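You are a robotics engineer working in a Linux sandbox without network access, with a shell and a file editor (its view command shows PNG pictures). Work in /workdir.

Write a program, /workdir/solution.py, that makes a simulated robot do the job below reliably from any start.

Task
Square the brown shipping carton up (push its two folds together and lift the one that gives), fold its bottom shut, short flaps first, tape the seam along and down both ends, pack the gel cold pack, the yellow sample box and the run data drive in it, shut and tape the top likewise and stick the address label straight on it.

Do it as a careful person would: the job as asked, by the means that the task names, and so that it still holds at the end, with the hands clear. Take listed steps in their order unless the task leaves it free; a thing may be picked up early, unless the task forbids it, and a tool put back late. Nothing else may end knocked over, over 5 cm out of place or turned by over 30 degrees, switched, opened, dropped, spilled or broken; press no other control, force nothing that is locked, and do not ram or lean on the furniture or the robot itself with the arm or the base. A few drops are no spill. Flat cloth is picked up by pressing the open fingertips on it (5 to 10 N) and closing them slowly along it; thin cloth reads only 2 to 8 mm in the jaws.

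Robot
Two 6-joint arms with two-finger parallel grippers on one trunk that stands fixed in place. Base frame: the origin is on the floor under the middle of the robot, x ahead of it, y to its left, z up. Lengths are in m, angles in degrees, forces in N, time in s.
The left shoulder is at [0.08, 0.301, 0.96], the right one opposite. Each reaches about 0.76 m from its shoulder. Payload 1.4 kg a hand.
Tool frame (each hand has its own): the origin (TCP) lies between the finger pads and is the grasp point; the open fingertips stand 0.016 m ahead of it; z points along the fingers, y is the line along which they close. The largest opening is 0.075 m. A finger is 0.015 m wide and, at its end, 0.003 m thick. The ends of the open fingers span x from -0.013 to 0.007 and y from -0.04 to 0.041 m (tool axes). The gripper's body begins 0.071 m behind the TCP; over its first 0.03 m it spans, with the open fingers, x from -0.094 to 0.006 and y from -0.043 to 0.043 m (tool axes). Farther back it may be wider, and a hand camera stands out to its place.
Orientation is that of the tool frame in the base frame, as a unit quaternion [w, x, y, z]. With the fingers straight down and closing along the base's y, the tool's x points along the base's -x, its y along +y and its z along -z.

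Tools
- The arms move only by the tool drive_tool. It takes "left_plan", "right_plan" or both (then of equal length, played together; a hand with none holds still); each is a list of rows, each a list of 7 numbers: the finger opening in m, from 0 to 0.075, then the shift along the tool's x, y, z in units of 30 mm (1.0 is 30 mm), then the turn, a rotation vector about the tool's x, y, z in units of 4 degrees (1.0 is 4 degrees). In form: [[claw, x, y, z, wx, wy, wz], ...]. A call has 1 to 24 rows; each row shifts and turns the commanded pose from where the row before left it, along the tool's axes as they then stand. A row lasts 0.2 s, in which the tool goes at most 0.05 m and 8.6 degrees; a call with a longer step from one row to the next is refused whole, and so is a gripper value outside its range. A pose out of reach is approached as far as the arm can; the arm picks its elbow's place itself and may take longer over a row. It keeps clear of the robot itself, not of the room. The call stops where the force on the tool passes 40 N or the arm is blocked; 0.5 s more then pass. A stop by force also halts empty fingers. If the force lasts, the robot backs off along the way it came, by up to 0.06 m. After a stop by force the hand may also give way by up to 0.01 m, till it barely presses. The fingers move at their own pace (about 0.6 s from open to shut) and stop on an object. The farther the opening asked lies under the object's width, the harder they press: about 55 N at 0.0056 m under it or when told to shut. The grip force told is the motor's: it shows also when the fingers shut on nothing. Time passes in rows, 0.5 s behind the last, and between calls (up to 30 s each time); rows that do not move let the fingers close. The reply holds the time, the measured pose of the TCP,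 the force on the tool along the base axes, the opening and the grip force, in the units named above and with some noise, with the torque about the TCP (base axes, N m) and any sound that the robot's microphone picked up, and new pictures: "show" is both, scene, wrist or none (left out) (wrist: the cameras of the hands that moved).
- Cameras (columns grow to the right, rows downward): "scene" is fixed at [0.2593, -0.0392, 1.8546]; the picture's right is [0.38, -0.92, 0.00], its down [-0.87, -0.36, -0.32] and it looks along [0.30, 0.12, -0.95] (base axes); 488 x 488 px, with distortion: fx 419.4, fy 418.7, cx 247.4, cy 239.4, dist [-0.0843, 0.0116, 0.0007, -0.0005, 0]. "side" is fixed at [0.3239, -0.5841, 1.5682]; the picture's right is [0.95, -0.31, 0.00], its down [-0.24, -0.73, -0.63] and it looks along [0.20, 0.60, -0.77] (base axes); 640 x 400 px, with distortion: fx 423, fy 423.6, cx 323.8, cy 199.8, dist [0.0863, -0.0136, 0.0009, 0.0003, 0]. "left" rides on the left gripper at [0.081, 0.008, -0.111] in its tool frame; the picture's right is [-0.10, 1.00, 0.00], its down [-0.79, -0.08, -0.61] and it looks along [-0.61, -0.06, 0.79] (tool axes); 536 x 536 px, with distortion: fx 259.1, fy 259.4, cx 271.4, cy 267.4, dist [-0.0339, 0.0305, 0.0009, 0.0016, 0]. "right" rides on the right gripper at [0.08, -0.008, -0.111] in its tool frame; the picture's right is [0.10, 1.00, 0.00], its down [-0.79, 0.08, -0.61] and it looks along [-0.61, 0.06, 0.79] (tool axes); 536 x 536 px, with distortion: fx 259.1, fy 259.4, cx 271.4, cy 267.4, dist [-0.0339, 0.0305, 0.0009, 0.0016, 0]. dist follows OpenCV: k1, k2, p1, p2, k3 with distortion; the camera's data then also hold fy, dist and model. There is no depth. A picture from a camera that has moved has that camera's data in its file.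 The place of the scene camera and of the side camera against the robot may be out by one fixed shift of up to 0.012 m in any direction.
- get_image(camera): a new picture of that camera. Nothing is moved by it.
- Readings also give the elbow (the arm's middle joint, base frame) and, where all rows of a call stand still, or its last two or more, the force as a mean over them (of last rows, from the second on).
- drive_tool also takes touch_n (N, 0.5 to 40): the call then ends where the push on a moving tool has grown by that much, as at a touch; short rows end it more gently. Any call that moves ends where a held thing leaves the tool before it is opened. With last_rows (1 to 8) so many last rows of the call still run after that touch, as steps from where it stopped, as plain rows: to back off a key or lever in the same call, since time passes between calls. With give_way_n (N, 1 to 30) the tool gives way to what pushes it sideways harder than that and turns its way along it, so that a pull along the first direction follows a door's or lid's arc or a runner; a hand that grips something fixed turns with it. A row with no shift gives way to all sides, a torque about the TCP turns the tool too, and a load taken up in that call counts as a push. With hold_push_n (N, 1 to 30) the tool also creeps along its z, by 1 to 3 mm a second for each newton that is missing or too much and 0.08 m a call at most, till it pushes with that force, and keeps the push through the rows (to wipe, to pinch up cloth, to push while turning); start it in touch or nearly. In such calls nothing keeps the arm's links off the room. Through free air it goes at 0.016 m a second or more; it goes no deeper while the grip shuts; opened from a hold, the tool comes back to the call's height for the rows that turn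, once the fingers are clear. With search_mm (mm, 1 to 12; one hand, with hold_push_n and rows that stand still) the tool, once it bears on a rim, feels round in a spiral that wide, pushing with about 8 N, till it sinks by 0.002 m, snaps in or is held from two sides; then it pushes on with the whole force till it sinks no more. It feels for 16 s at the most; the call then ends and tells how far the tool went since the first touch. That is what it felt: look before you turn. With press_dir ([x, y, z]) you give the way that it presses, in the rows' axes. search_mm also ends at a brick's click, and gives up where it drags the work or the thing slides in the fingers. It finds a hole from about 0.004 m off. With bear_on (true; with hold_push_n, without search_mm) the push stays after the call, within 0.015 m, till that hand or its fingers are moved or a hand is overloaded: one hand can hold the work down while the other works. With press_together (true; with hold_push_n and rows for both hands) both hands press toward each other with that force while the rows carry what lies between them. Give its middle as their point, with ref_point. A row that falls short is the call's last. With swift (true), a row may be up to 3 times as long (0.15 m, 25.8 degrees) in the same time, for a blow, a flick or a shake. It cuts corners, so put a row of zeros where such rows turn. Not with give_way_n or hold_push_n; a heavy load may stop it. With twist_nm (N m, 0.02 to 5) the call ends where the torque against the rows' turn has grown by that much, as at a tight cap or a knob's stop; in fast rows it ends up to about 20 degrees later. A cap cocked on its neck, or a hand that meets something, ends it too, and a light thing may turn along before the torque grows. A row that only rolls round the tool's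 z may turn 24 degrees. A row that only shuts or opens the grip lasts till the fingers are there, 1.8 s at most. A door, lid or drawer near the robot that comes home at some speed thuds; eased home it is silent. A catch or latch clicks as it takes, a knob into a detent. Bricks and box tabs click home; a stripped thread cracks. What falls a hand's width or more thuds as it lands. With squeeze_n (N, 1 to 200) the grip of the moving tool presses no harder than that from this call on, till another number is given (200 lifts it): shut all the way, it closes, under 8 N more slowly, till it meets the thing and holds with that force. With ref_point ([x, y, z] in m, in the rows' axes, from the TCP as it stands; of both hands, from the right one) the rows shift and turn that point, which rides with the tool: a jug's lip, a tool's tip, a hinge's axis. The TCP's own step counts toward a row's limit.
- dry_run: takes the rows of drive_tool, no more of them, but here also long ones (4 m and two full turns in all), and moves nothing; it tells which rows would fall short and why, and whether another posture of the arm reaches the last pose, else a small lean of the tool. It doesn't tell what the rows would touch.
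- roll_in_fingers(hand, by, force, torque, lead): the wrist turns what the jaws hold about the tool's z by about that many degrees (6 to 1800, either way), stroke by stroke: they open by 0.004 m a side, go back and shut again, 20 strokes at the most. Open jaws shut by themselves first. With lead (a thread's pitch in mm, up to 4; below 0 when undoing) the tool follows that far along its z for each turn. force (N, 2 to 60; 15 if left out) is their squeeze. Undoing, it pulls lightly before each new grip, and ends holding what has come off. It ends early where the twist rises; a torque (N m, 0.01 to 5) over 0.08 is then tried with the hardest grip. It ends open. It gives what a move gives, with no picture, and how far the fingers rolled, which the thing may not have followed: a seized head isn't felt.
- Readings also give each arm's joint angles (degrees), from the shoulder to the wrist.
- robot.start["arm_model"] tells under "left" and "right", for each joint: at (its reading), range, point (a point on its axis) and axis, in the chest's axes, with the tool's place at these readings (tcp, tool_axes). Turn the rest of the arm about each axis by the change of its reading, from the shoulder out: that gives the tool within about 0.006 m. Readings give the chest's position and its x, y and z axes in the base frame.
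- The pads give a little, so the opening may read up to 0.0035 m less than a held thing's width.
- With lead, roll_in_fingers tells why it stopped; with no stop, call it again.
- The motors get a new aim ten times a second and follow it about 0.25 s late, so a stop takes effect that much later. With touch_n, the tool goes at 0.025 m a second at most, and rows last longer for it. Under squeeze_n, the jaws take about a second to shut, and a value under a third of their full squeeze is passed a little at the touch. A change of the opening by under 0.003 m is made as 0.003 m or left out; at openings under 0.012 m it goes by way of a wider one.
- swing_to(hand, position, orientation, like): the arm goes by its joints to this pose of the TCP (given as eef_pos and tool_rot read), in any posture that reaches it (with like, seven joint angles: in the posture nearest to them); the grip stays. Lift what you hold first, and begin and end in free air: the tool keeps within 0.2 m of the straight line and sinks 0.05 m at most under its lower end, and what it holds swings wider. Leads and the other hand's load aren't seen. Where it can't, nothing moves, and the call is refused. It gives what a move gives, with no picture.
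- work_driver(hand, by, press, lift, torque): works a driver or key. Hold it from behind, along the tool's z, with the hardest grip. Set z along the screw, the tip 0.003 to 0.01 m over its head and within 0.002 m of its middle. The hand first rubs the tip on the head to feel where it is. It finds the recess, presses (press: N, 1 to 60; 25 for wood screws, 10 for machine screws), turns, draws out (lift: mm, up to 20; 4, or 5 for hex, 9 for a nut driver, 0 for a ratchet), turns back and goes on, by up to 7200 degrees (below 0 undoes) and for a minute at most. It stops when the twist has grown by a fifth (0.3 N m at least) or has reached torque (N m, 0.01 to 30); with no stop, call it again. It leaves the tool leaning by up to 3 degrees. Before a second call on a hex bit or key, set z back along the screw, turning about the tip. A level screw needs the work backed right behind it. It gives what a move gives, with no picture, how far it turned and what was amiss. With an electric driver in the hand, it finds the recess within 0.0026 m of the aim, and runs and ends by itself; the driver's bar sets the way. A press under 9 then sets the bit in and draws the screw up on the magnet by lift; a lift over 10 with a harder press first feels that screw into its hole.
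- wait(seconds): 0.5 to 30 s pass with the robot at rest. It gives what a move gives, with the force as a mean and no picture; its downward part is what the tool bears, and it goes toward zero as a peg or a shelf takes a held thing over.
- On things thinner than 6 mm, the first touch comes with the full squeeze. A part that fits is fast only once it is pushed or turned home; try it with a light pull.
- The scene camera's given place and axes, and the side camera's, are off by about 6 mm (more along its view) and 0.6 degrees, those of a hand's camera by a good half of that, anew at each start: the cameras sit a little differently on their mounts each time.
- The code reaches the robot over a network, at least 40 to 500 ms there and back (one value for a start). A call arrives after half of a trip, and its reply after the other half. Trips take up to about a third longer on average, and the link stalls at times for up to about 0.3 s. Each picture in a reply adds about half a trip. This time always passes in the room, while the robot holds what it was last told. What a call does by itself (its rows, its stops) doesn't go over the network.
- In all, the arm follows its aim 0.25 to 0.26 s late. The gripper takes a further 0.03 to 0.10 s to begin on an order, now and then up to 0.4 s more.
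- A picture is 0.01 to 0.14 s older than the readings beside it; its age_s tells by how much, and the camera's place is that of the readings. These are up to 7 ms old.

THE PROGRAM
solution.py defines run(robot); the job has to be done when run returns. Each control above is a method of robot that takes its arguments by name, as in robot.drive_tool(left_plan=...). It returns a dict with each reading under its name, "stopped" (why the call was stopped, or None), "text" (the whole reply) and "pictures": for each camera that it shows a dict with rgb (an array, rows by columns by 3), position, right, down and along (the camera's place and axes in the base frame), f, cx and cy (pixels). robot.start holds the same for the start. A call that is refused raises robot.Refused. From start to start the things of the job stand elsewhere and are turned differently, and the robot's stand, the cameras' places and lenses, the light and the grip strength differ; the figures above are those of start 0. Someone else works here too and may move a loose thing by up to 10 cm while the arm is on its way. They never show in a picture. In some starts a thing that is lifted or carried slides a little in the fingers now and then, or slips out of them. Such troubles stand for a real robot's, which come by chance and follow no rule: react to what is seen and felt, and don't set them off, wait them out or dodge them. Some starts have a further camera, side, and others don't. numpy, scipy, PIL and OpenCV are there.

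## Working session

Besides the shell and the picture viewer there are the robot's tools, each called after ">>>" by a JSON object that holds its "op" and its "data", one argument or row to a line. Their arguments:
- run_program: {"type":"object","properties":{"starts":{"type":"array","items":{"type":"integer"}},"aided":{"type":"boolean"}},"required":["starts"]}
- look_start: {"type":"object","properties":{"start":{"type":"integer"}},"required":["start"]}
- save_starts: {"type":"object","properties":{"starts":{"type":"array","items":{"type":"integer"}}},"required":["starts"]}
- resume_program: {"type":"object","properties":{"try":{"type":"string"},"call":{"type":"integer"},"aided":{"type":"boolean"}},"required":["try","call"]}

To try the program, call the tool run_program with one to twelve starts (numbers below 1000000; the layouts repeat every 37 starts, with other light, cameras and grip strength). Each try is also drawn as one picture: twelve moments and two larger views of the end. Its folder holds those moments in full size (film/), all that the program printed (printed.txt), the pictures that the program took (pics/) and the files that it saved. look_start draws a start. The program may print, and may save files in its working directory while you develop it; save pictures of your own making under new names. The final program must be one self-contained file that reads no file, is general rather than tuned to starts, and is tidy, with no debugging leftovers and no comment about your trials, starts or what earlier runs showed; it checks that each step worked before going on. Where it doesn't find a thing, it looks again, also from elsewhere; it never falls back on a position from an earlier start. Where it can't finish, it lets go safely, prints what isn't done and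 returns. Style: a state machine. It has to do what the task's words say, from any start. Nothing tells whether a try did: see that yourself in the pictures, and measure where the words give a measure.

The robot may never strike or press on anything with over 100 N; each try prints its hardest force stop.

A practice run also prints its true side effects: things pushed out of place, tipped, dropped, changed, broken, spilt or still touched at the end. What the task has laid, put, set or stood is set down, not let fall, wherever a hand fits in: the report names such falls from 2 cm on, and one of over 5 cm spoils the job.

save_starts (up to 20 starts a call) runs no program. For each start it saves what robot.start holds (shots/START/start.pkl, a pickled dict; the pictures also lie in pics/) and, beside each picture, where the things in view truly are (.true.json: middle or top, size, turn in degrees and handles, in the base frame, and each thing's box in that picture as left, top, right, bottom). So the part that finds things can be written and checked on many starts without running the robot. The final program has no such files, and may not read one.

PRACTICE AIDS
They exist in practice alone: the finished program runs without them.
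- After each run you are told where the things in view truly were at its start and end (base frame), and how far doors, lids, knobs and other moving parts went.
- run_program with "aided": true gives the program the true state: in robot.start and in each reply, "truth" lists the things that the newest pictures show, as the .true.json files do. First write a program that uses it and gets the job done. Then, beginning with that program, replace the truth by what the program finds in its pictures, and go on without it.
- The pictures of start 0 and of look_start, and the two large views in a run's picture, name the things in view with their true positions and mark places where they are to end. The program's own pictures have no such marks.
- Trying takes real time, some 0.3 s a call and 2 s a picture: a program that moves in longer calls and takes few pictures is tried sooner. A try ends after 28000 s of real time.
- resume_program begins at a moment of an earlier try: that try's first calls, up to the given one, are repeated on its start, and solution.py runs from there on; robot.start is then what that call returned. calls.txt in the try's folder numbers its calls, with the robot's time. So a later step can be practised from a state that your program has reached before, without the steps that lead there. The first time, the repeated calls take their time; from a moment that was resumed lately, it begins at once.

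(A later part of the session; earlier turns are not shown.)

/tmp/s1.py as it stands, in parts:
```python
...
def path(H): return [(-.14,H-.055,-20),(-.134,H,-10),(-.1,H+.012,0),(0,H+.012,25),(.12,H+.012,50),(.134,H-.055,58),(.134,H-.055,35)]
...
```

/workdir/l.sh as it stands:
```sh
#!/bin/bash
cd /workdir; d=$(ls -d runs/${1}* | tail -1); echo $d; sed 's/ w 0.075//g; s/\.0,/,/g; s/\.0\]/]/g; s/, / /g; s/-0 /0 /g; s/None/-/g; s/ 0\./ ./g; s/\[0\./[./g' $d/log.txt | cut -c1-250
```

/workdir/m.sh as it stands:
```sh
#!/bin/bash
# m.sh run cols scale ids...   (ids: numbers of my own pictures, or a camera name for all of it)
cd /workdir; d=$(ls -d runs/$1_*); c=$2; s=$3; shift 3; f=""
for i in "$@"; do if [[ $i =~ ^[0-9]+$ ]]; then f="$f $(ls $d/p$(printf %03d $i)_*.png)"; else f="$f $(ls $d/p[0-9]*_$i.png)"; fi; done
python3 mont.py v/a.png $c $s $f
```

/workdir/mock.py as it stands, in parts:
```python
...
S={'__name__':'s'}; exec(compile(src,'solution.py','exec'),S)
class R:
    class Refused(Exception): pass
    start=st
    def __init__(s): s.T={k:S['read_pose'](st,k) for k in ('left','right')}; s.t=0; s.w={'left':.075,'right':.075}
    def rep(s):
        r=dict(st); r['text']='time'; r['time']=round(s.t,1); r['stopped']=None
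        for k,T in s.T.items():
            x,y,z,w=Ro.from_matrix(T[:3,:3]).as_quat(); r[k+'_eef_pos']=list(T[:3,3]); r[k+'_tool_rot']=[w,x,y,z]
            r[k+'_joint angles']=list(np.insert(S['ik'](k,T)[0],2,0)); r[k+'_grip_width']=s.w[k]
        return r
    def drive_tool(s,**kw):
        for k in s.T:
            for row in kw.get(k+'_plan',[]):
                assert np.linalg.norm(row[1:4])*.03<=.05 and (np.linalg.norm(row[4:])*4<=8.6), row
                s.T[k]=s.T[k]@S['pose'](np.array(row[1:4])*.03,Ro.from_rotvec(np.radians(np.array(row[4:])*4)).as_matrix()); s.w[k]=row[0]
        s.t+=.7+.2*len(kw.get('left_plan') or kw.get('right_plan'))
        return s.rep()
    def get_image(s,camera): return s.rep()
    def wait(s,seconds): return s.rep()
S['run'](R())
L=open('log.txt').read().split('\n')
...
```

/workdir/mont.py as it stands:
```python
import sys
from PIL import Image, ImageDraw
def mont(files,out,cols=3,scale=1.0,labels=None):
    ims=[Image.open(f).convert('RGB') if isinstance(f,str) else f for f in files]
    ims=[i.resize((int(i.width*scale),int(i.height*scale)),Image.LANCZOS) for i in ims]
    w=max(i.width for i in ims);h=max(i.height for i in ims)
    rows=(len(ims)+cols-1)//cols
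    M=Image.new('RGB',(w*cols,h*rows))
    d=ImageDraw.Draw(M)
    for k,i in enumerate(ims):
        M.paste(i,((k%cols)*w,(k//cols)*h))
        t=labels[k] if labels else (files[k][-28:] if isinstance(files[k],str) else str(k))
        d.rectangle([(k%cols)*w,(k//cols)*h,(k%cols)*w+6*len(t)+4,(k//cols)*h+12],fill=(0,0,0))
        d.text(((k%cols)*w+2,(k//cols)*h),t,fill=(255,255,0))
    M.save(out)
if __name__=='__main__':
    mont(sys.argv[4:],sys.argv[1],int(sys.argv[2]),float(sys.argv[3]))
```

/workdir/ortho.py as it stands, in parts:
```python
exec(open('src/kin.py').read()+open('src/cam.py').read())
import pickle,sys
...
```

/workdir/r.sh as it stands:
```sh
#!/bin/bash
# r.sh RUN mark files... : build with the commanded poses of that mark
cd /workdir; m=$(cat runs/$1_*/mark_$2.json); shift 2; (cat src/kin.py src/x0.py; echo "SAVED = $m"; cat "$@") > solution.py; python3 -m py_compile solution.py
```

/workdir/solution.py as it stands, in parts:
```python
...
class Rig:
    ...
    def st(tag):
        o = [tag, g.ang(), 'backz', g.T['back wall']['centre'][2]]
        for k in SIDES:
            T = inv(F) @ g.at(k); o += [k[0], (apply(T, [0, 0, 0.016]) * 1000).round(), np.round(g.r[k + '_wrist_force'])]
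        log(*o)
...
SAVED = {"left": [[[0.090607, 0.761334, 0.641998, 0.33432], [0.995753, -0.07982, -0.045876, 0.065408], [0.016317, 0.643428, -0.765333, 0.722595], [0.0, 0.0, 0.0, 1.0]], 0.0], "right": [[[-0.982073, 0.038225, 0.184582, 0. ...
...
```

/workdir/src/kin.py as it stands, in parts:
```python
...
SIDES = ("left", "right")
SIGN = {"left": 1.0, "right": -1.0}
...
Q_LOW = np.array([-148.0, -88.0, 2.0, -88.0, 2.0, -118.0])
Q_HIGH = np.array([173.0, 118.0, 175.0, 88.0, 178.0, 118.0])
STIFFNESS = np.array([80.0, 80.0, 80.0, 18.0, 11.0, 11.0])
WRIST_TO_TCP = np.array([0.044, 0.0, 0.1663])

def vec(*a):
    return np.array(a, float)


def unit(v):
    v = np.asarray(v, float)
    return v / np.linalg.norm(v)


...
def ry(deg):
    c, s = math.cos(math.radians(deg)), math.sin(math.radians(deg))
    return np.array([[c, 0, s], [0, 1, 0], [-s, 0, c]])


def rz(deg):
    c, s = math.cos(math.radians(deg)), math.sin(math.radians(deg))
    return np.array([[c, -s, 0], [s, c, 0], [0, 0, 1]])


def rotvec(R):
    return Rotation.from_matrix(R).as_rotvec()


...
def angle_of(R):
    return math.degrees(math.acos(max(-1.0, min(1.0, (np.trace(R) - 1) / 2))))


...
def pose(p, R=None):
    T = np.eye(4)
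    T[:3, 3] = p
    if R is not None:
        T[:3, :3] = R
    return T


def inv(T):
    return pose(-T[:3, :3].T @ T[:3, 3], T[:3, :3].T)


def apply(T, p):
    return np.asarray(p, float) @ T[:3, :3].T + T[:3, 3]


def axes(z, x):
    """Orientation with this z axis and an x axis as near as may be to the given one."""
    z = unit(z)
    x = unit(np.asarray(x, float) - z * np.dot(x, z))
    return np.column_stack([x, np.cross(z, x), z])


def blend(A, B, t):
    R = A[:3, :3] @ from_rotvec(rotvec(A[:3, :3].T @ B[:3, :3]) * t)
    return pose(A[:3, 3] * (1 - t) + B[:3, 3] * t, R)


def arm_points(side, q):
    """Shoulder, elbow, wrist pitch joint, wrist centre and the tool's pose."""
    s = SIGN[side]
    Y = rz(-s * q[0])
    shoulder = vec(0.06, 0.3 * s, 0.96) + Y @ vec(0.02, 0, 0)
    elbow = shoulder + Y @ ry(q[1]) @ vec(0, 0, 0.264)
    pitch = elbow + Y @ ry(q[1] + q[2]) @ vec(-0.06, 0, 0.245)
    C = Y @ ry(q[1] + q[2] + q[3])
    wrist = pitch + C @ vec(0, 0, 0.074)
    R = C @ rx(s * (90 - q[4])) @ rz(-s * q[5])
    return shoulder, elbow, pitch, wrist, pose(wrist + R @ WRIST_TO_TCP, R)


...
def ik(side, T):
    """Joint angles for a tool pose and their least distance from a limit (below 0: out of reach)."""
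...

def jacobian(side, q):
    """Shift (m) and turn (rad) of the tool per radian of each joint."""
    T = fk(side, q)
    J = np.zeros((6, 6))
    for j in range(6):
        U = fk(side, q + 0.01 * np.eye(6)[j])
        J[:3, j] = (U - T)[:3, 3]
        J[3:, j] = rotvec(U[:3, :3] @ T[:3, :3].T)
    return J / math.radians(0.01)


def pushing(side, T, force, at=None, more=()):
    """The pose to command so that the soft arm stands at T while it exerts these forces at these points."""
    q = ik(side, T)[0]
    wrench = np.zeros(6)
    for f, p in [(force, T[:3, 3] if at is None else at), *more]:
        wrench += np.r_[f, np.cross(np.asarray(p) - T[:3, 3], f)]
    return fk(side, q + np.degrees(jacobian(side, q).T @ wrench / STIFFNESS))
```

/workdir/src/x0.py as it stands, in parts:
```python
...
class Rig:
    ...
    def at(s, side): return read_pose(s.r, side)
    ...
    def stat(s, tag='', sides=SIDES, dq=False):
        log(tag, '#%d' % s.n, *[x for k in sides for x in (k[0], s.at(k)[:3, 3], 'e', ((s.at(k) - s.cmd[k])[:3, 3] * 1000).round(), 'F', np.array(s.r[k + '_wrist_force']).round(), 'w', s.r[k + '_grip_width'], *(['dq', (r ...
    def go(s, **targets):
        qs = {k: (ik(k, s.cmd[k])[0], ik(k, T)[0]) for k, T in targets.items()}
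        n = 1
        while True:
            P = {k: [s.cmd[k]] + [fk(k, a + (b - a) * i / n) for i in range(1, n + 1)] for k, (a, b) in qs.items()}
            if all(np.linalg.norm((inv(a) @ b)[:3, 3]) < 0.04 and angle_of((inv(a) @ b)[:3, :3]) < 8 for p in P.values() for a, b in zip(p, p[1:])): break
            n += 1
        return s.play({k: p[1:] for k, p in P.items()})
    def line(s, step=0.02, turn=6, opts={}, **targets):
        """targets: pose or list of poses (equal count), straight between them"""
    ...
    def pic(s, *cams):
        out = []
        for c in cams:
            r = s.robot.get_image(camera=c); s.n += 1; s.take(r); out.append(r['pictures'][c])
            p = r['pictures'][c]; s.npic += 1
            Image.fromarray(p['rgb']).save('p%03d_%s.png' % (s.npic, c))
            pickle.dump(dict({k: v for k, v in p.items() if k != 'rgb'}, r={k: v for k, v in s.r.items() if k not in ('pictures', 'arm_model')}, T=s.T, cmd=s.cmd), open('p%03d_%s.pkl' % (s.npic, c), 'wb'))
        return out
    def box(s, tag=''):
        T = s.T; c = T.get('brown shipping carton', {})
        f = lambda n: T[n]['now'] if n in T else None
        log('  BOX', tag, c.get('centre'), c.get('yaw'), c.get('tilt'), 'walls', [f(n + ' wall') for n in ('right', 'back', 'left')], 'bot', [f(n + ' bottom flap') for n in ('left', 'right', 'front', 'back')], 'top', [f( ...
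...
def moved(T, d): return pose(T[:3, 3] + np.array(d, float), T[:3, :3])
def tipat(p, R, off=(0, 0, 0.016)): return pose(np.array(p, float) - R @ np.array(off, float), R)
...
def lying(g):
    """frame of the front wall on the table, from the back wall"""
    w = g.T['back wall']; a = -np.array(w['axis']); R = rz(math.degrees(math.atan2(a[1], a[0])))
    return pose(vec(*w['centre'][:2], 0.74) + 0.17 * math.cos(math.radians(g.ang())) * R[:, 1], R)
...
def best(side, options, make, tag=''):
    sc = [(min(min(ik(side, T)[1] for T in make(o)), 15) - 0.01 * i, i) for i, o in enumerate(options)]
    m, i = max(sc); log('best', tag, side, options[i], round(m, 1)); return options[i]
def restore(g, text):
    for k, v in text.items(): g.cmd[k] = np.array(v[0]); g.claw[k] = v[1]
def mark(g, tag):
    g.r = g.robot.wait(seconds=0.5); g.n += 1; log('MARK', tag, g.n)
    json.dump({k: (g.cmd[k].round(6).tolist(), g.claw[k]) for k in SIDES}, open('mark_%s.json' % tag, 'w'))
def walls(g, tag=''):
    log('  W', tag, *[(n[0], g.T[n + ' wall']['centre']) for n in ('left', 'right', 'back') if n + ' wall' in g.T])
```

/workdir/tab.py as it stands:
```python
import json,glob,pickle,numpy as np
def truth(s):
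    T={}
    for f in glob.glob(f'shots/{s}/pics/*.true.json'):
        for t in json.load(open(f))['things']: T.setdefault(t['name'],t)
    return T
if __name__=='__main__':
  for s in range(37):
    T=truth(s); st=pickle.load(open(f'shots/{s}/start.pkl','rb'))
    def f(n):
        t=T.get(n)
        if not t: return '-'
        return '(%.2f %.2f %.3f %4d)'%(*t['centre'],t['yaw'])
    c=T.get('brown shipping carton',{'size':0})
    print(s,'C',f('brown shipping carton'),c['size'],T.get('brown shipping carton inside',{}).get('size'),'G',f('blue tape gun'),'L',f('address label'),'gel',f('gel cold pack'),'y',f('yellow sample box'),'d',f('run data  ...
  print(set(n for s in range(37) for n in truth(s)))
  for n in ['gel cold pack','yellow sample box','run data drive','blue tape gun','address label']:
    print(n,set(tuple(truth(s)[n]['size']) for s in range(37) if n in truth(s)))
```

```bash
cd /workdir && cat >> src/x0.py <<'EOF'

def carry(g, path, f=7, tag=''):
    """path: box poses (x tube axis, y long side); both hands press on the short walls"""
    def hand(side, Bx, o, gap=0, f=0):
        s = SIGN[side]; e, d, flip = o; D = ry(d)[:, 0]; z = math.sin(math.radians(e)) * D + vec(0, -s * math.cos(math.radians(e)), 0)
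        p = apply(Bx, [0, s * (0.124 + gap + 0.008 * abs(math.sin(math.radians(e)))), 0])
        return pushing(side, tipat(p, Bx[:3, :3] @ axes(z, flip * D)), Bx[:3, 1] * -s * f, p)
    opts = [(e, d, fl) for e in (35, 25, 15) for fl in (1, -1) for d in range(-180, 180, 10)]
    def make(k, o):
        P = [hand(k, B, o, gp, ff) for B in (path[0], path[len(path) // 2], path[-1]) for gp, ff in ((0.04, 0), (0, f))]
        return P if min(apply(T, [[0.1, 0, -0.111], [-0.094, 0, -0.071], [0, 0.06, -0.07], [0, -0.06, -0.07], [0, 0, -0.2]])[:, 2].min() for T in P) > 0.80 else [pose((5, 0, 0))]
    O = {k: best(k, opts, lambda o: make(k, o), tag) for k in SIDES}
    both = lambda fn: {k: fn(k) for k in SIDES}
    g.claw = {k: 0.06 for k in SIDES}
    g.go(**both(lambda k: moved(hand(k, path[0], O[k], 0.05), (0, 0, 0.08))))
    g.line(**both(lambda k: [hand(k, path[0], O[k], 0.03), hand(k, path[0], O[k], 0, 0), hand(k, path[0], O[k], 0, f)]), step=0.012); g.stat('held')
    g.line(**both(lambda k: [hand(k, B, O[k], 0, f) for B in path[1:]]), step=0.012); g.stat('turned')
    g.line(**both(lambda k: [hand(k, path[-1], O[k], 0.03), moved(hand(k, path[-1], O[k], 0.05), (0, 0, 0.04))]), step=0.012)
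EOF
cat > src/e6.py <<'EOF'

def run(robot):
    g = Rig(robot); restore(g, SAVED); g.pic('side'); F = lying(g)
    T = g.at('left'); g.line(left=[moved(T, (0, 0, 0.02)), moved(T, (-0.06, 0, 0.05)), moved(T, (-0.08, 0.12, 0.15))], right=moved(g.cmd['right'], (0, -0.03, 0.08)))
    B0 = F @ pose((0, 0, 0.089)); C = vec(0.44, 0.05, 0.74); YAW = 0
    y0 = math.degrees(math.atan2(F[1, 0], F[0, 0]))
    def B(t, lift=0.012):
        r = 90 * t; c = B0[:3, 3] * (1 - t) + C * t; c[2] = 0.74 + 0.135 * math.sin(math.radians(r)) + 0.089 * math.cos(math.radians(r)) + lift
        return pose(c, rz(y0 + (YAW - y0) * t) @ ry(r))
    carry(g, [B0] + [B(t) for t in np.linspace(0, 1, 10)] + [B(1, -0.004)]); g.pic('side', 'scene'); g.box(); walls(g)
    mark(g, 'stand')
EOF
./r.sh 017 end src/e6.py; python3 mock.py runs/017_start3/p011_side.pkl v | cut -c1-150
```

```text
best  left (35, 30, -1) -5.9
best  right (35, 30, -1) 11.9
held #5 l [0.464, 0.205, 0.887] e [-2.0, 4.0, 51.0] F [-2.0, 4.0, 10.0] w 0.06 r [0.489, -0.042, 0.835] e [1.0, 1.0, -3.0] F [1.0, 1.0, -0.0] w 0.06
!! margin left -1.244 [-5.0, 55.0, 75.0, 89.0, 37.0, 80.0]
turned #6 l [0.436, 0.18, 0.932] e [-8.0, 3.0, 47.0] F [-2.0, 4.0, 10.0] w 0.06 r [0.442, -0.075, 0.884] e [1.0, 1.0, -3.0] F [1.0, 1.0, -0.0] w 0.06
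!! margin left -12.934 [-14.0, 56.0, 67.0, 101.0, 43.0, 72.0]
  BOX  [0.498, 0.079, 0.742] -84.0 0 walls [None, 88.9, 91.1] bot [0.0, -0.0, -0.0, 0.0] top [0.0, None, 0.3, 0.0]
  W  ('l', [0.486, 0.202, 0.829]) ('b', [0.498, 0.082, 0.915])
MARK stand 10
```

```bash
cd /workdir && sed -i 's/C = vec(0.44, 0.05, 0.74); YAW = 0/C = vec(0.43, 0.025, 0.74); YAW = 4/' src/e6.py && sed -i 's/for e in (35, 25, 15) for fl/for e in (35, 42, 25, 15) for fl/' src/x0.py && ./r.sh 017 end src/e6.py; python3 mock.py runs/017_start3/p011_side.pkl v | grep -v '#' | cut -c1-150
```

```text
best  left (35, 30, -1) 8.0
best  right (35, 30, -1) -0.1
!! margin left 0.427 [-12.0, 46.0, 85.0, 88.0, 39.0, 79.0]
!! margin right -7.275 [-3.0, 55.0, 68.0, 95.0, 39.0, 80.0]
  BOX  [0.498, 0.079, 0.742] -84.0 0 walls [None, 88.9, 91.1] bot [0.0, -0.0, -0.0, 0.0] top [0.0, None, 0.3, 0.0]
  W  ('l', [0.486, 0.202, 0.829]) ('b', [0.498, 0.082, 0.915])
MARK stand 10
```

>>> {"op": "resume_program", "data": {
  "try": "017_start3",
  "call": 50,
  "aided": true
}}

```text
start 3: the program ran to its end; ended at 156 s after 10 calls; force stops 0; side effects: none; picture: runs/018_start3/film.png
truly, at the start (base frame, m): brown shipping carton middle [0.489, 0.168, 0.742], turned -91.0 degrees; gel cold pack middle [0.426, 0.609, 0.757], turned -134.0 degrees; brown shipping carton inside top [0.444, 0.168, 0.828], turned -91.0 degrees; yellow sample box middle [0.485, 0.538, 0.765], turned -137.0 degrees; run data drive middle [0.544, 0.467, 0.754], turned -141.0 degrees; address label middle [0.391, -0.358, 0.821], turned -88.0 degrees; brown shipping carton back bottom flap middle [0.392, -0.001, 0.752], turned to 0.0 degrees (shut 90.0, open 0.0); brown shipping carton right bottom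 flap middle [0.396, -0.036, 0.745], turned to -0.0 degrees (shut 90.0, open 0.0); brown shipping carton front bottom flap middle [0.395, 0.169, 0.742], turned to 0.0 degrees (shut 90.0, open 0.0); brown shipping carton back wall middle [0.486, -0.002, 0.752], turned to 178.0 degrees (shut 90.0, open 0.0); brown shipping carton left bottom flap middle [0.399, 0.204, 0.749], turned to 0.0 degrees (shut 90.0, open 0.0); blue tape gun middle [0.43, -0.203, 0.774], turned 12.0 degrees; brown shipping carton left wall middle [0.489, 0.203, 0.749], turned to 2.0 degrees (shut 90.0, open 0.0); brown shipping carton back top flap middle [0.58, -0.004, 0.752], turned to 0.0 degrees (shut 90.0, open 0.0); outgoing goods board middle [0.485, 0.538, 0.742], turned -140.0 degrees; brown shipping carton front top flap middle [0.583, 0.166, 0.742], turned to 0.0 degrees (shut 90.0, open 0.0)
truly, at the end (base frame, m): brown shipping carton middle [0.582, 0.105, 0.742], turned -144.0 degrees; gel cold pack middle [0.426, 0.609, 0.757], turned -134.0 degrees; brown shipping carton inside top [0.556, 0.141, 0.828], turned -144.0 degrees; yellow sample box middle [0.485, 0.538, 0.765], turned -137.0 degrees; run data drive middle [0.544, 0.467, 0.754], turned -141.0 degrees; address label middle [0.391, -0.358, 0.821], turned -88.0 degrees; brown shipping carton back bottom flap middle [0.52, 0.176, 0.916], turned to -1.1 degrees (shut 90.0, open 0.0); blue tape gun middle [0.431, -0.19, 0.774], turned 34.0 degrees; brown shipping carton right bottom flap middle [0.426, 0.103, 0.828], turned to -1.5 degrees (shut 90.0, open 0.0); brown shipping carton right top flap middle [0.532, -0.042, 0.828], turned to -0.0 degrees (shut 90.0, open 0.0); brown shipping carton back wall middle [0.575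, 0.1, 0.915], turned to 93.0 degrees (shut 90.0, open 0.0); brown shipping carton front bottom flap middle [0.527, 0.181, 0.742], turned to 0.3 degrees (shut 90.0, open 0.0); brown shipping carton right wall middle [0.48, 0.031, 0.829], turned to 87.0 degrees (shut 90.0, open 0.0); packing tool board middle [0.443, -0.281, 0.742], turned -88.0 degrees; brown shipping carton left bottom flap middle [0.625, 0.247, 0.829], turned to -0.1 degrees (shut 90.0, open 0.0); label feeder middle [0.417, -0.357, 0.782], turned -88.0 degrees
truly, parts that move: brown shipping carton back bottom flap turns from 90 (shut) to 0 (open) degrees: 0 at the start, -1.1 to 0.1 on the way, -1.1 at the end; brown shipping carton right bottom flap turns from 90 (shut) to 0 (open) degrees: -0 at the start, -1.5 to -0 on the way, -1.5 at the end; brown shipping carton front bottom flap turns from 90 (shut) to 0 (open) degrees: 0 at the start, 0 to 0.3 on the way, 0.3 at the end; brown shipping carton back wall turns from 90 (shut) to 0 (open) degrees: 178 at the start, 45 to 178 on the way, 93 at the end; brown shipping carton left bottom flap turns from 90 (shut) to 0 (open) degrees: 0 at the start, -0.1 to 0 on the way, -0.1 at the end; brown shipping carton left wall turns from 90 (shut) to 0 (open) degrees: 2 at the start, 2 to 135 on the way, 87 at the end; brown shipping carton back top flap turns from 90 (shut) to 0 (open) degrees: 0 at the start, 0 to 0 on the way, 0 at the end; brown shipping carton front top flap turns from 90 (shut) to 0 (open) degrees: 0 at the start, 0 to 0.7 on the way, 0.7 at the end
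```

```bash
cd /workdir && ./l.sh; ./m.sh 018 3 0.7 2 3 4
```

```text
runs/018_start3
best  left (35 30 -1) 8.0
best  right (35 30 -1) -0.1
held #5 l [.472 .204 .84] e [6 3 4] F [0 1 -0] w .06 r [.5 -0.048 .856] e [12 -5 19] F [0 -2 4] w .06
turned #6 l [.424 .153 .888] e [0 0 3] F [-2 0 1] w .06 r [.439 -0.099 .889] e [-2 1 4] F [-3 2 -0] w .06
!! margin left .427 [-12 46 85 88 39 79]
!! margin right -7.275 [-3 55 68 95 39 80]
  >> ['right hand out of reach approached as far as the arm can: row 6 (row 6: joint 4 at its end (1 is at the shoulder); short by .008 m and .0 degrees)']
  BOX  [.582 .105 .742] -144.0 0 walls [87 93 87] bot [-0.1 -1.5 .3 -1.1] top [1.2 0 .7 0]
  W  ('l' [.677 .174 .829]) ('r' [.48 .031 .829]) ('b' [.575 .1 .915])
MARK stand 10ls: cannot access 'runs/018_start3/p004_*.png': No such file or directory
```

View /workdir/v/a.png

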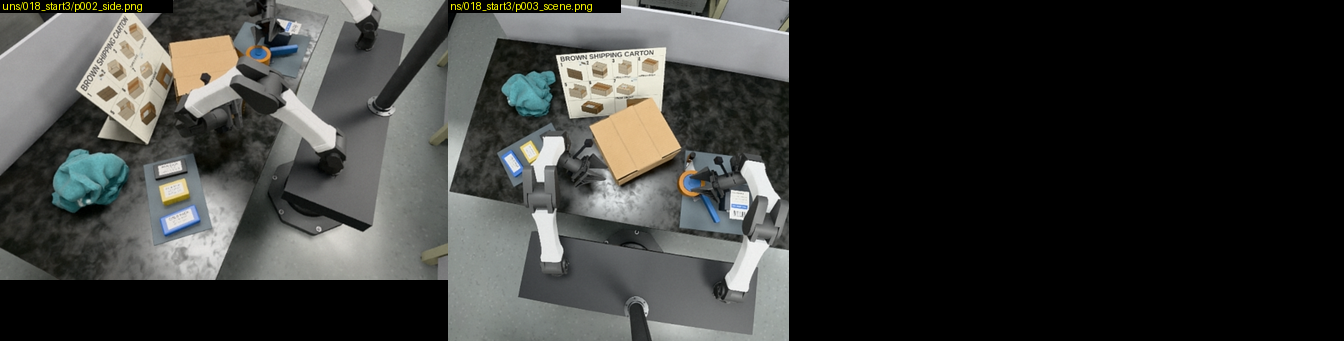

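```bash
cd /workdir && ls runs/018_start3/film; cat runs/018_start3/calls.txt | tail -11 | cut -c1-100; python3 -c "
from PIL import Image
print(Image.open('runs/018_start3/film.png').size, Image.open(sorted(__import__('glob').glob('runs/018_start3/film/*'))[0]).size)"; python3 mont.py v/a.png 4 0.5 $(ls runs/018_start3/film/* | tail -8)
```

```text
00_0s.png
01_12s.png
02_25s.png
03_36s.png
04_49s.png
05_65s.png
06_86s.png
07_98s.png
08_110s.png
09_132s.png
10_151s.png
11_156s.png
50 127.2 s wait
51 127.5 s get_image
52 132.1 s drive_tool
53 141.2 s drive_tool
54 142.3 s drive_tool
55 145.8 s drive_tool
56 151.3 s drive_tool
57 153.3 s drive_tool
58 153.7 s get_image
59 154.3 s get_image
60 156.0 s wait
(1280, 1000) (640, 400)
```

View /workdir/v/a.png

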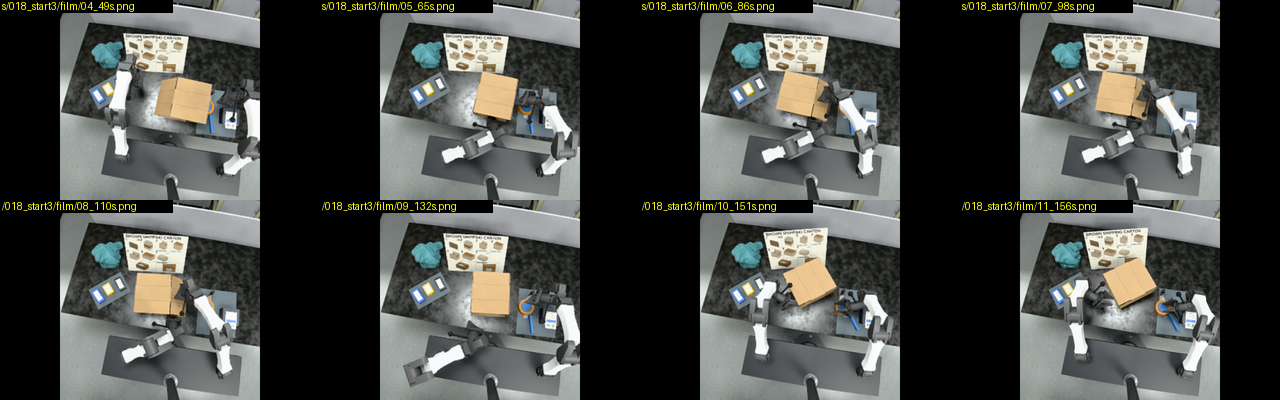

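```bash
cd /workdir && python3 - <<'EOF'
s=open('src/kin.py').read()
i=s.index('def arm_points'); j=s.index('def ik(')
s=s[:i]+'''def spins(axis, deg):
    """Rotation matrices about the x, y or z axis (0, 1, 2) for an array of angles."""
    c, s = np.cos(np.radians(deg)), np.sin(np.radians(deg))
    i, j = (axis + 1) % 3, (axis + 2) % 3
    R = np.zeros((len(c), 3, 3))
    R[:, axis, axis], R[:, i, i], R[:, j, j], R[:, j, i], R[:, i, j] = 1, c, c, s, -s
    return R


def arm_points(side, Q):
    """Shoulder, elbow, wrist pitch joint, wrist centre and tool pose for rows of joint angles."""
    s, Q = SIGN[side], np.atleast_2d(Q)
    Y = spins(2, -s * Q[:, 0])
    shoulder = vec(0.06, 0.3 * s, 0.96) + Y @ vec(0.02, 0, 0)
    elbow = shoulder + Y @ spins(1, Q[:, 1]) @ vec(0, 0, 0.264)
    pitch = elbow + Y @ spins(1, Q[:, 1] + Q[:, 2]) @ vec(-0.06, 0, 0.245)
    C = Y @ spins(1, Q[:, 1] + Q[:, 2] + Q[:, 3])
    wrist = pitch + C @ vec(0, 0, 0.074)
    T = np.tile(np.eye(4), (len(Q), 1, 1))
    T[:, :3, :3] = C @ spins(0, s * (90 - Q[:, 4])) @ spins(2, -s * Q[:, 5])
    T[:, :3, 3] = wrist + T[:, :3, :3] @ WRIST_TO_TCP
    return shoulder, elbow, pitch, wrist, T


def fk(side, q):
    return arm_points(side, q)[4][0]


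'''+s[j:]
i=s.index('def jacobian'); j=s.index('def pushing')
s=s[:i]+'''def jacobian(side, q):
    """Shift (m) and turn (rad) of the tool per radian of each joint."""
    T = arm_points(side, np.vstack([q, q + 0.01 * np.eye(6)]))[4]
    D = T[1:, :3, :3] @ T[0, :3, :3].T
    return np.vstack([(T[1:, :3, 3] - T[0, :3, 3]).T, D[:, 2, 1], D[:, 0, 2], D[:, 1, 0]]) / math.radians(0.01)


'''+s[j:]
s=s.replace('''def blend(A''','''def moved(T, shift):
    return pose(T[:3, 3] + np.asarray(shift, float), T[:3, :3])


def tip_at(p, R):
    """The tool pose that has the ends of the fingers at p."""
    return pose(np.asarray(p, float) - R @ TIP, R)


def aim(yaw, pitch, roll=0.0):
    """The tool's orientation: heading, lean of the fingers outward from straight down, and roll."""
    return rz(yaw) @ ry(180 - pitch) @ rz(roll)


def heading(v):
    return math.degrees(math.atan2(v[1], v[0]))


def sin(deg):
    return math.sin(math.radians(deg))


def cos(deg):
    return math.cos(math.radians(deg))


def blend(A''')
s=s.replace("WRIST_TO_TCP = np","TIP = np.array([0.0, 0.0, 0.016])\nWRIST_TO_TCP = np")
open('src/kin.py','w').write(s)
EOF
cat > src/room.py <<'EOF'


def hand_balls(opening):
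    """Balls (x, y, z, radius in the tool frame) that fill the gripper; the first four are the fingers' ends."""
    y = opening / 2
    pairs = [(-0.003, y + 0.002, 0.008, 0.008), (-0.010, y + 0.002, -0.015, 0.014), (-0.008, y, -0.048, 0.016),
             (-0.042, y, -0.052, 0.018), (-0.018, 0.019, -0.090, 0.027), (-0.070, 0.019, -0.090, 0.027)]
    balls = [(x, s * side, z, r) for x, side, z, r in pairs for s in (1, -1)]
    return np.array(balls + [(-0.044, 0, -0.125, 0.036), (0.081, 0, -0.111, 0.022), (0.03, 0, -0.122, 0.014)])


class Room:
    """What stands around the arms, as named blocks, and how far the arms keep from it."""

    def __init__(self):
        self.blocks = {}
        self.put("stand", pose((0.0, 0, 0.85)), (0.29, 0.84, 0.09))
        self.load = {side: np.zeros((0, 4)) for side in SIDES}

    def put(self, name, T, size):
        self.blocks[name] = (inv(T), np.asarray(size, float) / 2)

    def drop(self, *prefixes):
        self.blocks = {name: b for name, b in self.blocks.items() if not name.startswith(prefixes)}

    def balls(self, side, Q, opening):
        shoulder, elbow, pitch, wrist, T = arm_points(side, Q)
        hand = np.vstack([hand_balls(opening), self.load[side]])
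        links = [wrist, pitch] + [elbow + (pitch - elbow) * t for t in (0, 0.25, 0.5, 0.75)]
        links += [shoulder + (elbow - shoulder) * t for t in (0.45, 0.72)]
        centres = np.einsum("nij,mj->nmi", T[:, :3, :3], hand[:, :3]) + T[:, None, :3, 3]
        radii = np.r_[hand[:, 3], 0.043, 0.043, 0.05, 0.042, 0.036, 0.036, 0.04, 0.04]
        return np.concatenate([centres, np.stack(links, 1)], 1), radii

    def distance(self, points, skip=()):
        """Signed distance of points from the nearest block."""
        least = np.full(points.shape[:-1], 1.0)
        for name, (back, half) in self.blocks.items():
            if not name.startswith(skip):
                d = np.abs(apply(back, points)) - half
                least = np.minimum(least, np.linalg.norm(np.maximum(d, 0), axis=-1) + np.minimum(d.max(-1), 0))
        return least

    def clearance(self, side, Q, opening, other=None, skip=(), touch=()):
        """Least gap for each row of joint angles; only the fingers' ends may meet the blocks in touch."""
        centres, radii = self.balls(side, Q, opening)
        gap = self.distance(centres, skip) - radii
        if touch:
            gap[:, :4] = self.distance(centres[:, :4], skip + touch) - radii[:4]
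        gap = gap.min(1)
        if other is not None:
            apart = np.linalg.norm(centres[:, :, None] - other[0][:, None], axis=-1) - radii[:, None] - other[1]
            gap = np.minimum(gap, apart.min((1, 2)))
        return gap

    def route(self, side, start, goal, opening, other):
        """Joint angles to pass through from start to goal, clear of the room and of the other arm."""
        ends = np.maximum(self.clearance(side, np.array([start, goal]), opening, other), -0.02) - 0.004

        def cost(nodes):
            Q = np.vstack([np.linspace(a, b, int(np.abs(b - a).max() / 2.5) + 2) for a, b in zip(nodes, nodes[1:])])
            steps = np.linalg.norm(np.diff(arm_points(side, Q)[4][:, :3, 3], axis=0), axis=1)
            gone = np.r_[0, np.cumsum(steps)]
            wanted = np.minimum(0.035, np.minimum(ends[0] + 0.2 * gone, ends[1] + 0.2 * (gone[-1] - gone)))
            short = max(0.0, (wanted - self.clearance(side, Q, opening, other)).max())
            turn = sum(np.abs(b - a).max() for a, b in zip(nodes, nodes[1:]))
            return gone[-1] + turn / 300 + (1 + 100 * short if short else 0), short

        def raised(q, by):
            return np.clip(q - by * vec(0, 1, 0.35, -0.6, 0, 0), Q_LOW + 3, Q_HIGH - 3)

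        best = [start, goal]
        least, short = cost(best)
        if not short:
            return best
        random = np.random.default_rng(0)
        for n in range(260):
            if n < 16:
                middle = [raised(start, (0, 12, 25, 45)[n % 4]), raised(goal, (0, 12, 25, 45)[n // 4])]
            else:
                around = best[1:-1] if n % 2 and len(best) > 2 else [raised(start, 25), raised(goal, 25)]
                spread = random.choice([6, 15, 30])
                middle = [np.clip(q + random.normal(0, spread, 6), Q_LOW + 3, Q_HIGH - 3) for q in around]
            value, lack = cost([start, *middle, goal])
            if value < least:
                best, least, short = [start, *middle, goal], value, lack
            if not short and n >= 15:
                break
        return best if short < 0.015 else None
EOF
cat > src/rig.py <<'EOF'


class GiveUp(Exception):
    """The job can't be carried on."""


def read_pose(reply, side):
    w, x, y, z = reply[side + "_tool_rot"]
    return pose(reply[side + "_eef_pos"], Rotation.from_quat([x, y, z, w]).as_matrix())


def other_side(side):
    return SIDES[side == "left"]


def both(make):
    return {side: make(side) for side in SIDES}


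class Arms:
    """Moves both arms through poses in the base frame and keeps track of what they were told."""

    def __init__(self, robot, room):
        self.robot, self.room, self.reply = robot, room, robot.start
        self.told = both(self.at)
        self.claw = both(lambda side: 0.075)
        self.unsure = set()

    def at(self, side):
        return read_pose(self.reply, side)

    def force(self, side):
        return np.array(self.reply[side + "_wrist_force"], float)

    def width(self, side):
        return self.reply[side + "_grip_width"]

    def joints(self, side):
        return np.delete(np.array(self.reply[side + "_joint angles"], float), 2)

    def balls(self, side):
        return self.room.balls(side, self.joints(side), self.claw[side])

    def call(self, name, **arguments):
        reply = getattr(self.robot, name)(**arguments)
        if name != "get_image":
            self.reply = reply
        return reply

    def rows(self, side, poses):
        rows = []
        for T in poses:
            step = inv(self.told[side]) @ T
            row = [self.claw[side], *(step[:3, 3] / 0.03), *(np.degrees(rotvec(step[:3, :3])) / 4)]
            rows.append([float(v) for v in row])
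            self.told[side] = T
        return rows

    def play(self, paths, **options):
        """One row for each pose. False if the arms were stopped or fell short."""
        count = max(len(path) for path in paths.values())
        paths = {side: list(path) + [path[-1]] * (count - len(path)) for side, path in paths.items()}
        for first in range(0, count, 24):
            plans = {side + "_plan": self.rows(side, path[first:first + 24]) for side, path in paths.items()}
            reply = self.call("drive_tool", **plans, **options)
            if reply["stopped"] or "out of reach" in reply["text"]:
                for side in SIDES if reply["stopped"] else paths:
                    self.told[side] = self.at(side)
                    self.unsure.add(side)
                return False
        return True

    def line(self, targets, step=0.02, turn=6.0, **options):
        """Straight through a pose or a list of poses for each hand, the hands keeping pace."""
        targets = {side: T if isinstance(T, list) else [T] for side, T in targets.items()}
        paths = {side: [self.told[side]] for side in targets}
        for i in range(max(len(poses) for poses in targets.values())):
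            legs = {side: (paths[side][-1], poses[min(i, len(poses) - 1)]) for side, poses in targets.items()}
            spans = [inv(a) @ b for a, b in legs.values()]
            count = max(max(np.linalg.norm(D[:3, 3]) / step, angle_of(D[:3, :3]) / turn, 1) for D in spans)
            count = math.ceil(count - 1e-6)
            for side, (a, b) in legs.items():
                paths[side] += [blend(a, b, (k + 1) / count) for k in range(count)]
        return self.play({side: path[1:] for side, path in paths.items()}, **options)

    def hold(self, seconds):
        self.call("wait", seconds=max(0.5, seconds))

    def grip(self, side, opening, **options):
        self.claw[side] = opening
        return self.play({side: [self.told[side]]}, **options)

    def anchor(self, side):
        """After a stop the commanded pose is known only roughly: set it afresh, in free air."""
        q = np.clip(self.joints(side), Q_LOW + 1, Q_HIGH - 1)
        T = fk(side, q)
        x, y, z, w = Rotation.from_matrix(T[:3, :3]).as_quat()
        try:
            self.call("swing_to", hand=side, position=T[:3, 3].tolist(), orientation=[w, x, y, z],
                      like=np.insert(q, 2, 0).tolist())
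        except self.robot.Refused:
            return
        self.told[side] = T
        self.unsure.discard(side)

    def route(self, side, goal, other, speed):
        start = ik(side, self.told[side])[0]
        nodes = self.room.route(side, start, ik(side, goal)[0], max(self.claw[side], self.width(side)), other)
        if nodes is None:
            return None
        Q = np.vstack([np.linspace(a, b, int(np.abs(b - a).max() / 0.5) + 2) for a, b in zip(nodes, nodes[1:])])
        T = arm_points(side, Q)[4]
        turns = np.degrees(np.linalg.norm(rotvec(T[1:, :3, :3] @ T[:-1, :3, :3].transpose(0, 2, 1)), axis=1))
        effort = np.maximum.reduce([np.linalg.norm(np.diff(T[:, :3, 3], axis=0), axis=1) / 0.044, turns / 7.6,
                                    np.abs(np.diff(Q, axis=0)).max(1) / 10])
        gone = np.r_[0, np.cumsum(effort / speed + 1e-9)]
        marks = np.linspace(0, gone[-1], math.ceil(gone[-1]) + 1)[1:]
        return np.column_stack([np.interp(marks, gone, Q[:, j]) for j in range(6)])

    def go(self, targets, speed=1.0):
        """Through free air to a pose for each hand, round whatever is in the way."""
        targets = dict(targets)
        while targets:
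            routes = {side: self.route(side, T, self.balls(other_side(side)), speed) for side, T in targets.items()}
            routes = {side: Q for side, Q in routes.items() if Q is not None}
            if not routes:
                raise GiveUp("there is no free way for the %s arm" % " or ".join(targets))
            if len(routes) == 2:
                count = max(len(Q) for Q in routes.values())
                left, right = (routes[side][np.minimum(np.arange(count), len(routes[side]) - 1)] for side in SIDES)
                moving = self.room.balls("right", right, self.claw["right"])
                if self.room.clearance("left", left, self.claw["left"], moving, skip=("",)).min() < 0.03:
                    del routes["right"]
            if not self.play({side: list(arm_points(side, Q)[4]) for side, Q in routes.items()}):
                return False
            for side in routes:
                del targets[side]
                if side in self.unsure:
                    self.anchor(side)
        return True

    def fitness(self, side, poses, opening=None, other=None, skip=(), touch=()):
        """How well the arm can take these poses: 1 with ample reach and room, below 0 not at all."""
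        solutions = []
        for T in poses:
            solutions.append(ik(side, T))
            if solutions[-1][1] < -15:
                return solutions[-1][1] / 5
        Q = np.array([q for q, _ in solutions])
        gap = self.room.clearance(side, Q, self.claw[side] if opening is None else opening, other, skip, touch).min()
        return min(min(margin for _, margin in solutions) / 15, gap / 0.025, 1.0)

    def choose(self, side, options, make, **terms):
        """The first of the options whose poses suit the arm best, and its fitness."""
        best, top = None, -math.inf
        for option in options:
            value = self.fitness(side, make(option), **terms)
            if value > top + 0.02:
                best, top = option, value
                if top >= 0.99:
                    break
        return best, top
EOF
cat > src/x0.py <<'EOF'

import json, pickle, time
from PIL import Image
LOG = open('log.txt', 'w')
def log(*a):
    print(*[np.round(x, 3).tolist() if isinstance(x, np.ndarray) else (round(float(x), 3) if isinstance(x, float) else x) for x in a], file=LOG, flush=True)

class Rig(Arms):
    """Arms with logging and the truth"""
    def __init__(s, robot, room=None):
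        Arms.__init__(s, robot, room or Room()); s.n = 0; s.npic = 0; s.T = {}
        if 'SAVED' in globals():
            s.n = SAVED['n']; s.T = SAVED['T']
            for k in SIDES: s.told[k] = np.array(SAVED[k][0]); s.claw[k] = SAVED[k][1]
        s.take(s.reply)
    def take(s, r):
        for t in r.get('truth', []): s.T[t['name'].replace('brown shipping carton ', '')] = t
    def call(s, name, **a):
        r = Arms.call(s, name, **a); s.n += 1; s.take(r)
        extra = [l for l in r['text'].split('\n') if not l.startswith(('time', 'left_', 'right_', 'chest', 'stops so')) and 'allow a turn' not in l]
        if extra and name != 'get_image': log('  >>#%d' % s.n, [e[:200] for e in extra])
        for c, p in (r.get('pictures') or {}).items():
            s.npic += 1; Image.fromarray(p['rgb']).save('p%03d_%s.png' % (s.npic, c))
            pickle.dump(dict({k: v for k, v in p.items() if k != 'rgb'}, r={k: v for k, v in s.reply.items() if k not in ('pictures', 'arm_model')}, T=s.T, cmd=s.told, n=s.n), open('p%03d_%s.pkl' % (s.npic, c), 'wb'))
        return r
    def play(s, paths, **kw):
        for k, p in paths.items():
            m = [ik(k, T)[1] for T in p]
            if min(m) < 0: log('!! margin #%d' % (s.n + 1), k, float(min(m)), ik(k, p[int(np.argmin(m))])[0].round())
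        return Arms.play(s, paths, **kw)
    def choose(s, side, options, make, **terms):
        o, v = Arms.choose(s, side, options, make, **terms); log('!! chose' if v < 0.2 else 'chose', side, o, float(v)); return o, v
    def stat(s, tag='', sides=SIDES):
        log(tag, '#%d' % s.n, *[x for k in sides for x in (k[0], s.at(k)[:3, 3], 'F', s.force(k).round(), 'w', s.width(k))])
    def pic(s, *cams):
        return [s.call('get_image', camera=c)['pictures'][c] for c in cams]
    def box(s, tag=''):
        T = s.T; c = T.get('brown shipping carton', {})
        f = lambda n: T[n]['now'] if n in T else None
        log('  BOX', tag, '#%d' % s.n, c.get('centre'), c.get('yaw'), c.get('tilt'), 'wall', s.ang(), 'bot', [f(n + ' bottom flap') for n in ('left', 'right', 'front', 'back')], 'top', [f(n + ' top flap') for n in ('left', 'right', 'front', 'back')])
    def ang(s): return round(180 - s.T['back wall']['now'], 1)
    def lying(s):
        w = s.T['back wall']; R = rz(heading(-np.array(w['axis'])))
        return pose(vec(*w['centre'][:2], 0.74) + 0.17 * cos(s.ang()) * R[:, 1], R)
    def boxframe(s):
        """centre of the squared box: x toward the top flaps, y toward the left wall, z toward the back wall"""
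        w = s.T['back wall']; X = -unit(w['axis']); d = np.array(w['centre']) - w['pivot']; Y = unit(d - X * (d @ X))
        if 'back bottom flap' in s.T: Y = -unit(s.T['back bottom flap']['axis']) if abs(np.array(s.T['back bottom flap']['axis']) @ Y) > 0.998 else Y
        R = axes(np.cross(X, Y), X); return pose(np.array(w['centre']) - R @ vec(0, 0.085 * cos(s.ang()) * -1, 0.087), R)
    def gun(s):
        t = s.T['blue tape gun']; return pose(t['handles'][0], rz(heading(np.array(t['centre']) - t['handles'][0]) - 10.5))
    def mark(s, tag):
        s.hold(0.5); log('MARK', tag, s.n)
        open('mark_%s.json' % tag, 'w').write(repr(dict({k: (s.told[k].round(6).tolist(), s.claw[k]) for k in SIDES}, n=s.n, T=s.T)))
    def furnish(s):
        r = s.room; T = s.T
        r.put('table', pose((0.7, 0, 0.69)), (1.0, 2, 0.1))
        for n, t in T.items():
            if 'size' in t and 'centre' in t and 'carton' not in n and 'gun' not in n and 'board' not in n: r.put(n, pose(t['centre'], rz(t['yaw'])), t['size'])
        if 'address label' in T:
            t = T['address label']; r.put('feeder', pose(vec(*t['centre'][:2], 0.782), rz(t['yaw'] + 90)) @ pose((0.026, 0, 0)), (0.12, 0.12, 0.075))
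        if 'carton leaflet' in T:
            t = T['carton leaflet']; P = pose(vec(*t['centre'][:2], 0.74), rz(t['yaw'] + 90))
            for i in range(3): r.put('leaflet%d' % i, P @ pose((0.03 * i, 0, 0.044 + 0.088 * i)), (0.19 - 0.06 * i, 0.42, 0.088))
        if 'blue tape gun' in T and T['blue tape gun']['centre'][2] < 0.79:
            G = s.gun(); r.put('gun handle', G, (0.13, 0.024, 0.035)); r.put('gun roll', G @ pose((0.127, 0.026, 0)), (0.1, 0.1, 0.058)); r.put('gun nose', G @ pose((0.21, -0.02, 0)), (0.08, 0.05, 0.058))
        else: r.drop('gun')

CAM = {'left': pose([0.081, 0.008, -0.111], axes([-0.61, -0.06, 0.79], [-0.10, 1.0, 0])), 'right': pose([0.08, -0.008, -0.111], axes([-0.61, 0.06, 0.79], [0.10, 1.0, 0]))}
EOF
cat > b.sh <<'EOF'
#!/bin/sh
cd /workdir; cat src/kin.py src/room.py src/rig.py src/x0.py "$@" > solution.py; python3 -m py_compile solution.py
EOF
cat > r.sh <<'EOF'
#!/bin/bash
# r.sh RUN mark files... : build with the commanded poses of that mark
cd /workdir; m=$(cat runs/$1_*/mark_$2.json); shift 2; (cat src/kin.py src/room.py src/rig.py src/x0.py; echo "SAVED = $m"; cat "$@") > solution.py; python3 -m py_compile solution.py; echo "$m" | grep -o "'n': [0-9]*"
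EOF
python3 - <<'EOF'
import pickle,json
c=pickle.load(open('/workdir/runs/017_start3/cmd.pkl','rb')); T=pickle.load(open('/workdir/runs/017_start3/p011_side.pkl','rb'))['T']
print(list(T))
open('/workdir/runs/017_start3/mark_end.json','w').write(repr(dict({k:(v.round(6).tolist(),0.0) for k,v in c.items()},n=50,T=T)))
s=open('/workdir/mock.py').read()
s=s.replace("    def get_image(s,camera): return s.rep()","    def get_image(s,camera): r=s.rep(); r['pictures']={camera:st['pictures'][camera]}; return r\n    def swing_to(s,**k): return s.rep()")
s=s.replace("r['stopped']=None","r['stopped']=None; r['pictures']={}")
s=s.replace("class R:","""if 'SAVED' in S:
    st['truth']=list(S['SAVED']['T'].values())
    for k in ('left','right'):
        T=np.array(S['SAVED'][k][0]); x,y,z,w=Ro.from_matrix(T[:3,:3]).as_quat(); st[k+'_eef_pos']=list(T[:3,3]); st[k+'_tool_rot']=[w,x,y,z]; st[k+'_joint angles']=list(np.insert(S['ik'](k,T)[0],2,0)); st[k+'_grip_width']=S['SAVED'][k][1]
class R:""")
s=s.replace("S['run'](R())","rr=R()\ntry: S['run'](rr)\nexcept Exception:\n    import traceback; print(traceback.format_exc()[-600:])\nprint('sim time',round(rr.t))")
open('/workdir/mock.py','w').write(s)
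EOF
python3 -c "
from tab import truth
for s in range(37):
    t=truth(s)
    if 'carton leaflet' in t: print(s,t['carton leaflet']['centre'],t['carton leaflet']['yaw'],end='; ')
"
```

```text
['brown shipping carton', 'gel cold pack', 'inside', 'yellow sample box', 'run data drive', 'address label', 'back bottom flap', 'right bottom flap', 'front bottom flap', 'back wall', 'left bottom flap', 'blue tape gun', 'left wall', 'back top flap', 'outgoing goods board', 'front top flap', 'label feeder', 'packing tool board', 'left top flap']
```

```bash
cd /workdir && cat > src/x1.py <<'EOF'

def carry(g, path, f=7):
    """path: box poses (x tube axis, y long side); both hands press on the short walls"""
    def hand(side, Bx, o, gap=0, f=0):
        s = SIGN[side]; e, d, flip, up = o; D = ry(d)[:, 0]; z = sin(e) * D + vec(0, -s * cos(e), 0)
        p = apply(Bx, [0, s * (0.124 + gap + 0.008 * abs(sin(e))), up])
        T = tip_at(p, Bx[:3, :3] @ axes(z, flip * D))
        return pushing(side, T, Bx[:3, 1] * -s * f, p) if f else T
    g.room.drop('box')
    for up in (0, 0.025):
        opts = [(e, d, fl, up) for e in (35, 42, 25, 15) for fl in (1, -1) for d in range(-180, 180, 10)]
        O = both(lambda k: g.choose(k, opts, lambda o: [hand(k, B, o, gp) for B in (path[0], path[len(path) // 2], path[-1]) for gp in (0.035, -0.02)], opening=0.06))
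        if min(v for _, v in O.values()) > 0.3: break
    O = both(lambda k: O[k][0])
    g.claw = both(lambda k: 0.06)
    g.room.put('box', path[0], (0.27, 0.25, 0.18))
    g.go(both(lambda k: hand(k, path[0], O[k], 0.035)))
    g.line(both(lambda k: [hand(k, path[0], O[k], 0, 0), hand(k, path[0], O[k], 0, f)]), step=0.012); g.stat('held')
    g.line(both(lambda k: [hand(k, B, O[k], 0, f) for B in path[1:]]), step=0.012); g.stat('turned')
    g.line(both(lambda k: hand(k, path[-1], O[k], 0.035)), step=0.012)
    g.room.put('box', path[-1], (0.27, 0.25, 0.18))

def turning(B0, B1, n=10):
    out = [B0]
    for t in np.linspace(0, 1, n):
        B = blend(B0, B1, t); B[2, 3] = 0.74 + np.abs(B[2, :3]) @ vec(0.135, 0.124, 0.089) + 0.012; out.append(B)
    return out + [moved(B1, (0, 0, -0.004))]
EOF
cat > src/e6.py <<'EOF'

def run(robot):
    g = Rig(robot); g.furnish(); F = g.lying(); B0 = F @ pose((0, 0, 0.089)); g.room.put('box', B0, (0.27, 0.25, 0.18))
    T = g.at('left'); g.line(dict(left=[moved(T, (0, 0, 0.02)), moved(T, (-0.05, 0, 0.05))]))
    carry(g, turning(B0, pose((0.43, 0.025, 0.875), rz(2) @ ry(90)))); g.pic('side', 'scene'); g.box(); log(g.boxframe())
    g.mark('stand')
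EOF
./r.sh 017 end src/x1.py src/e6.py; time python3 mock.py 3 v | grep -v '^held\|^turned' | cut -c1-150
```

```text
'n': 50
sim time 18
chose left (35, 20, -1, 0) 1.0
!! chose right (42, 20, 1, 0) -0.041
chose left (35, 20, -1, 0.025) 0.822
chose right (35, 20, 1, 0.025) 0.477
  BOX  #58 [0.498, 0.079, 0.742] -84.0 0 wall 91.1 bot [0.0, -0.0, -0.0, 0.0] top [0.0, None, 0.3, 0.0]
[[0.995, -0.1, 0.0, 0.498], [0.1, 0.995, 0.0, 0.08], [-0.0, 0.0, 1.0, 0.828], [0.0, 0.0, 0.0, 1.0]]
MARK stand 59

real	0m3.075s
user	0m2.111s
sys	0m0.164s
```

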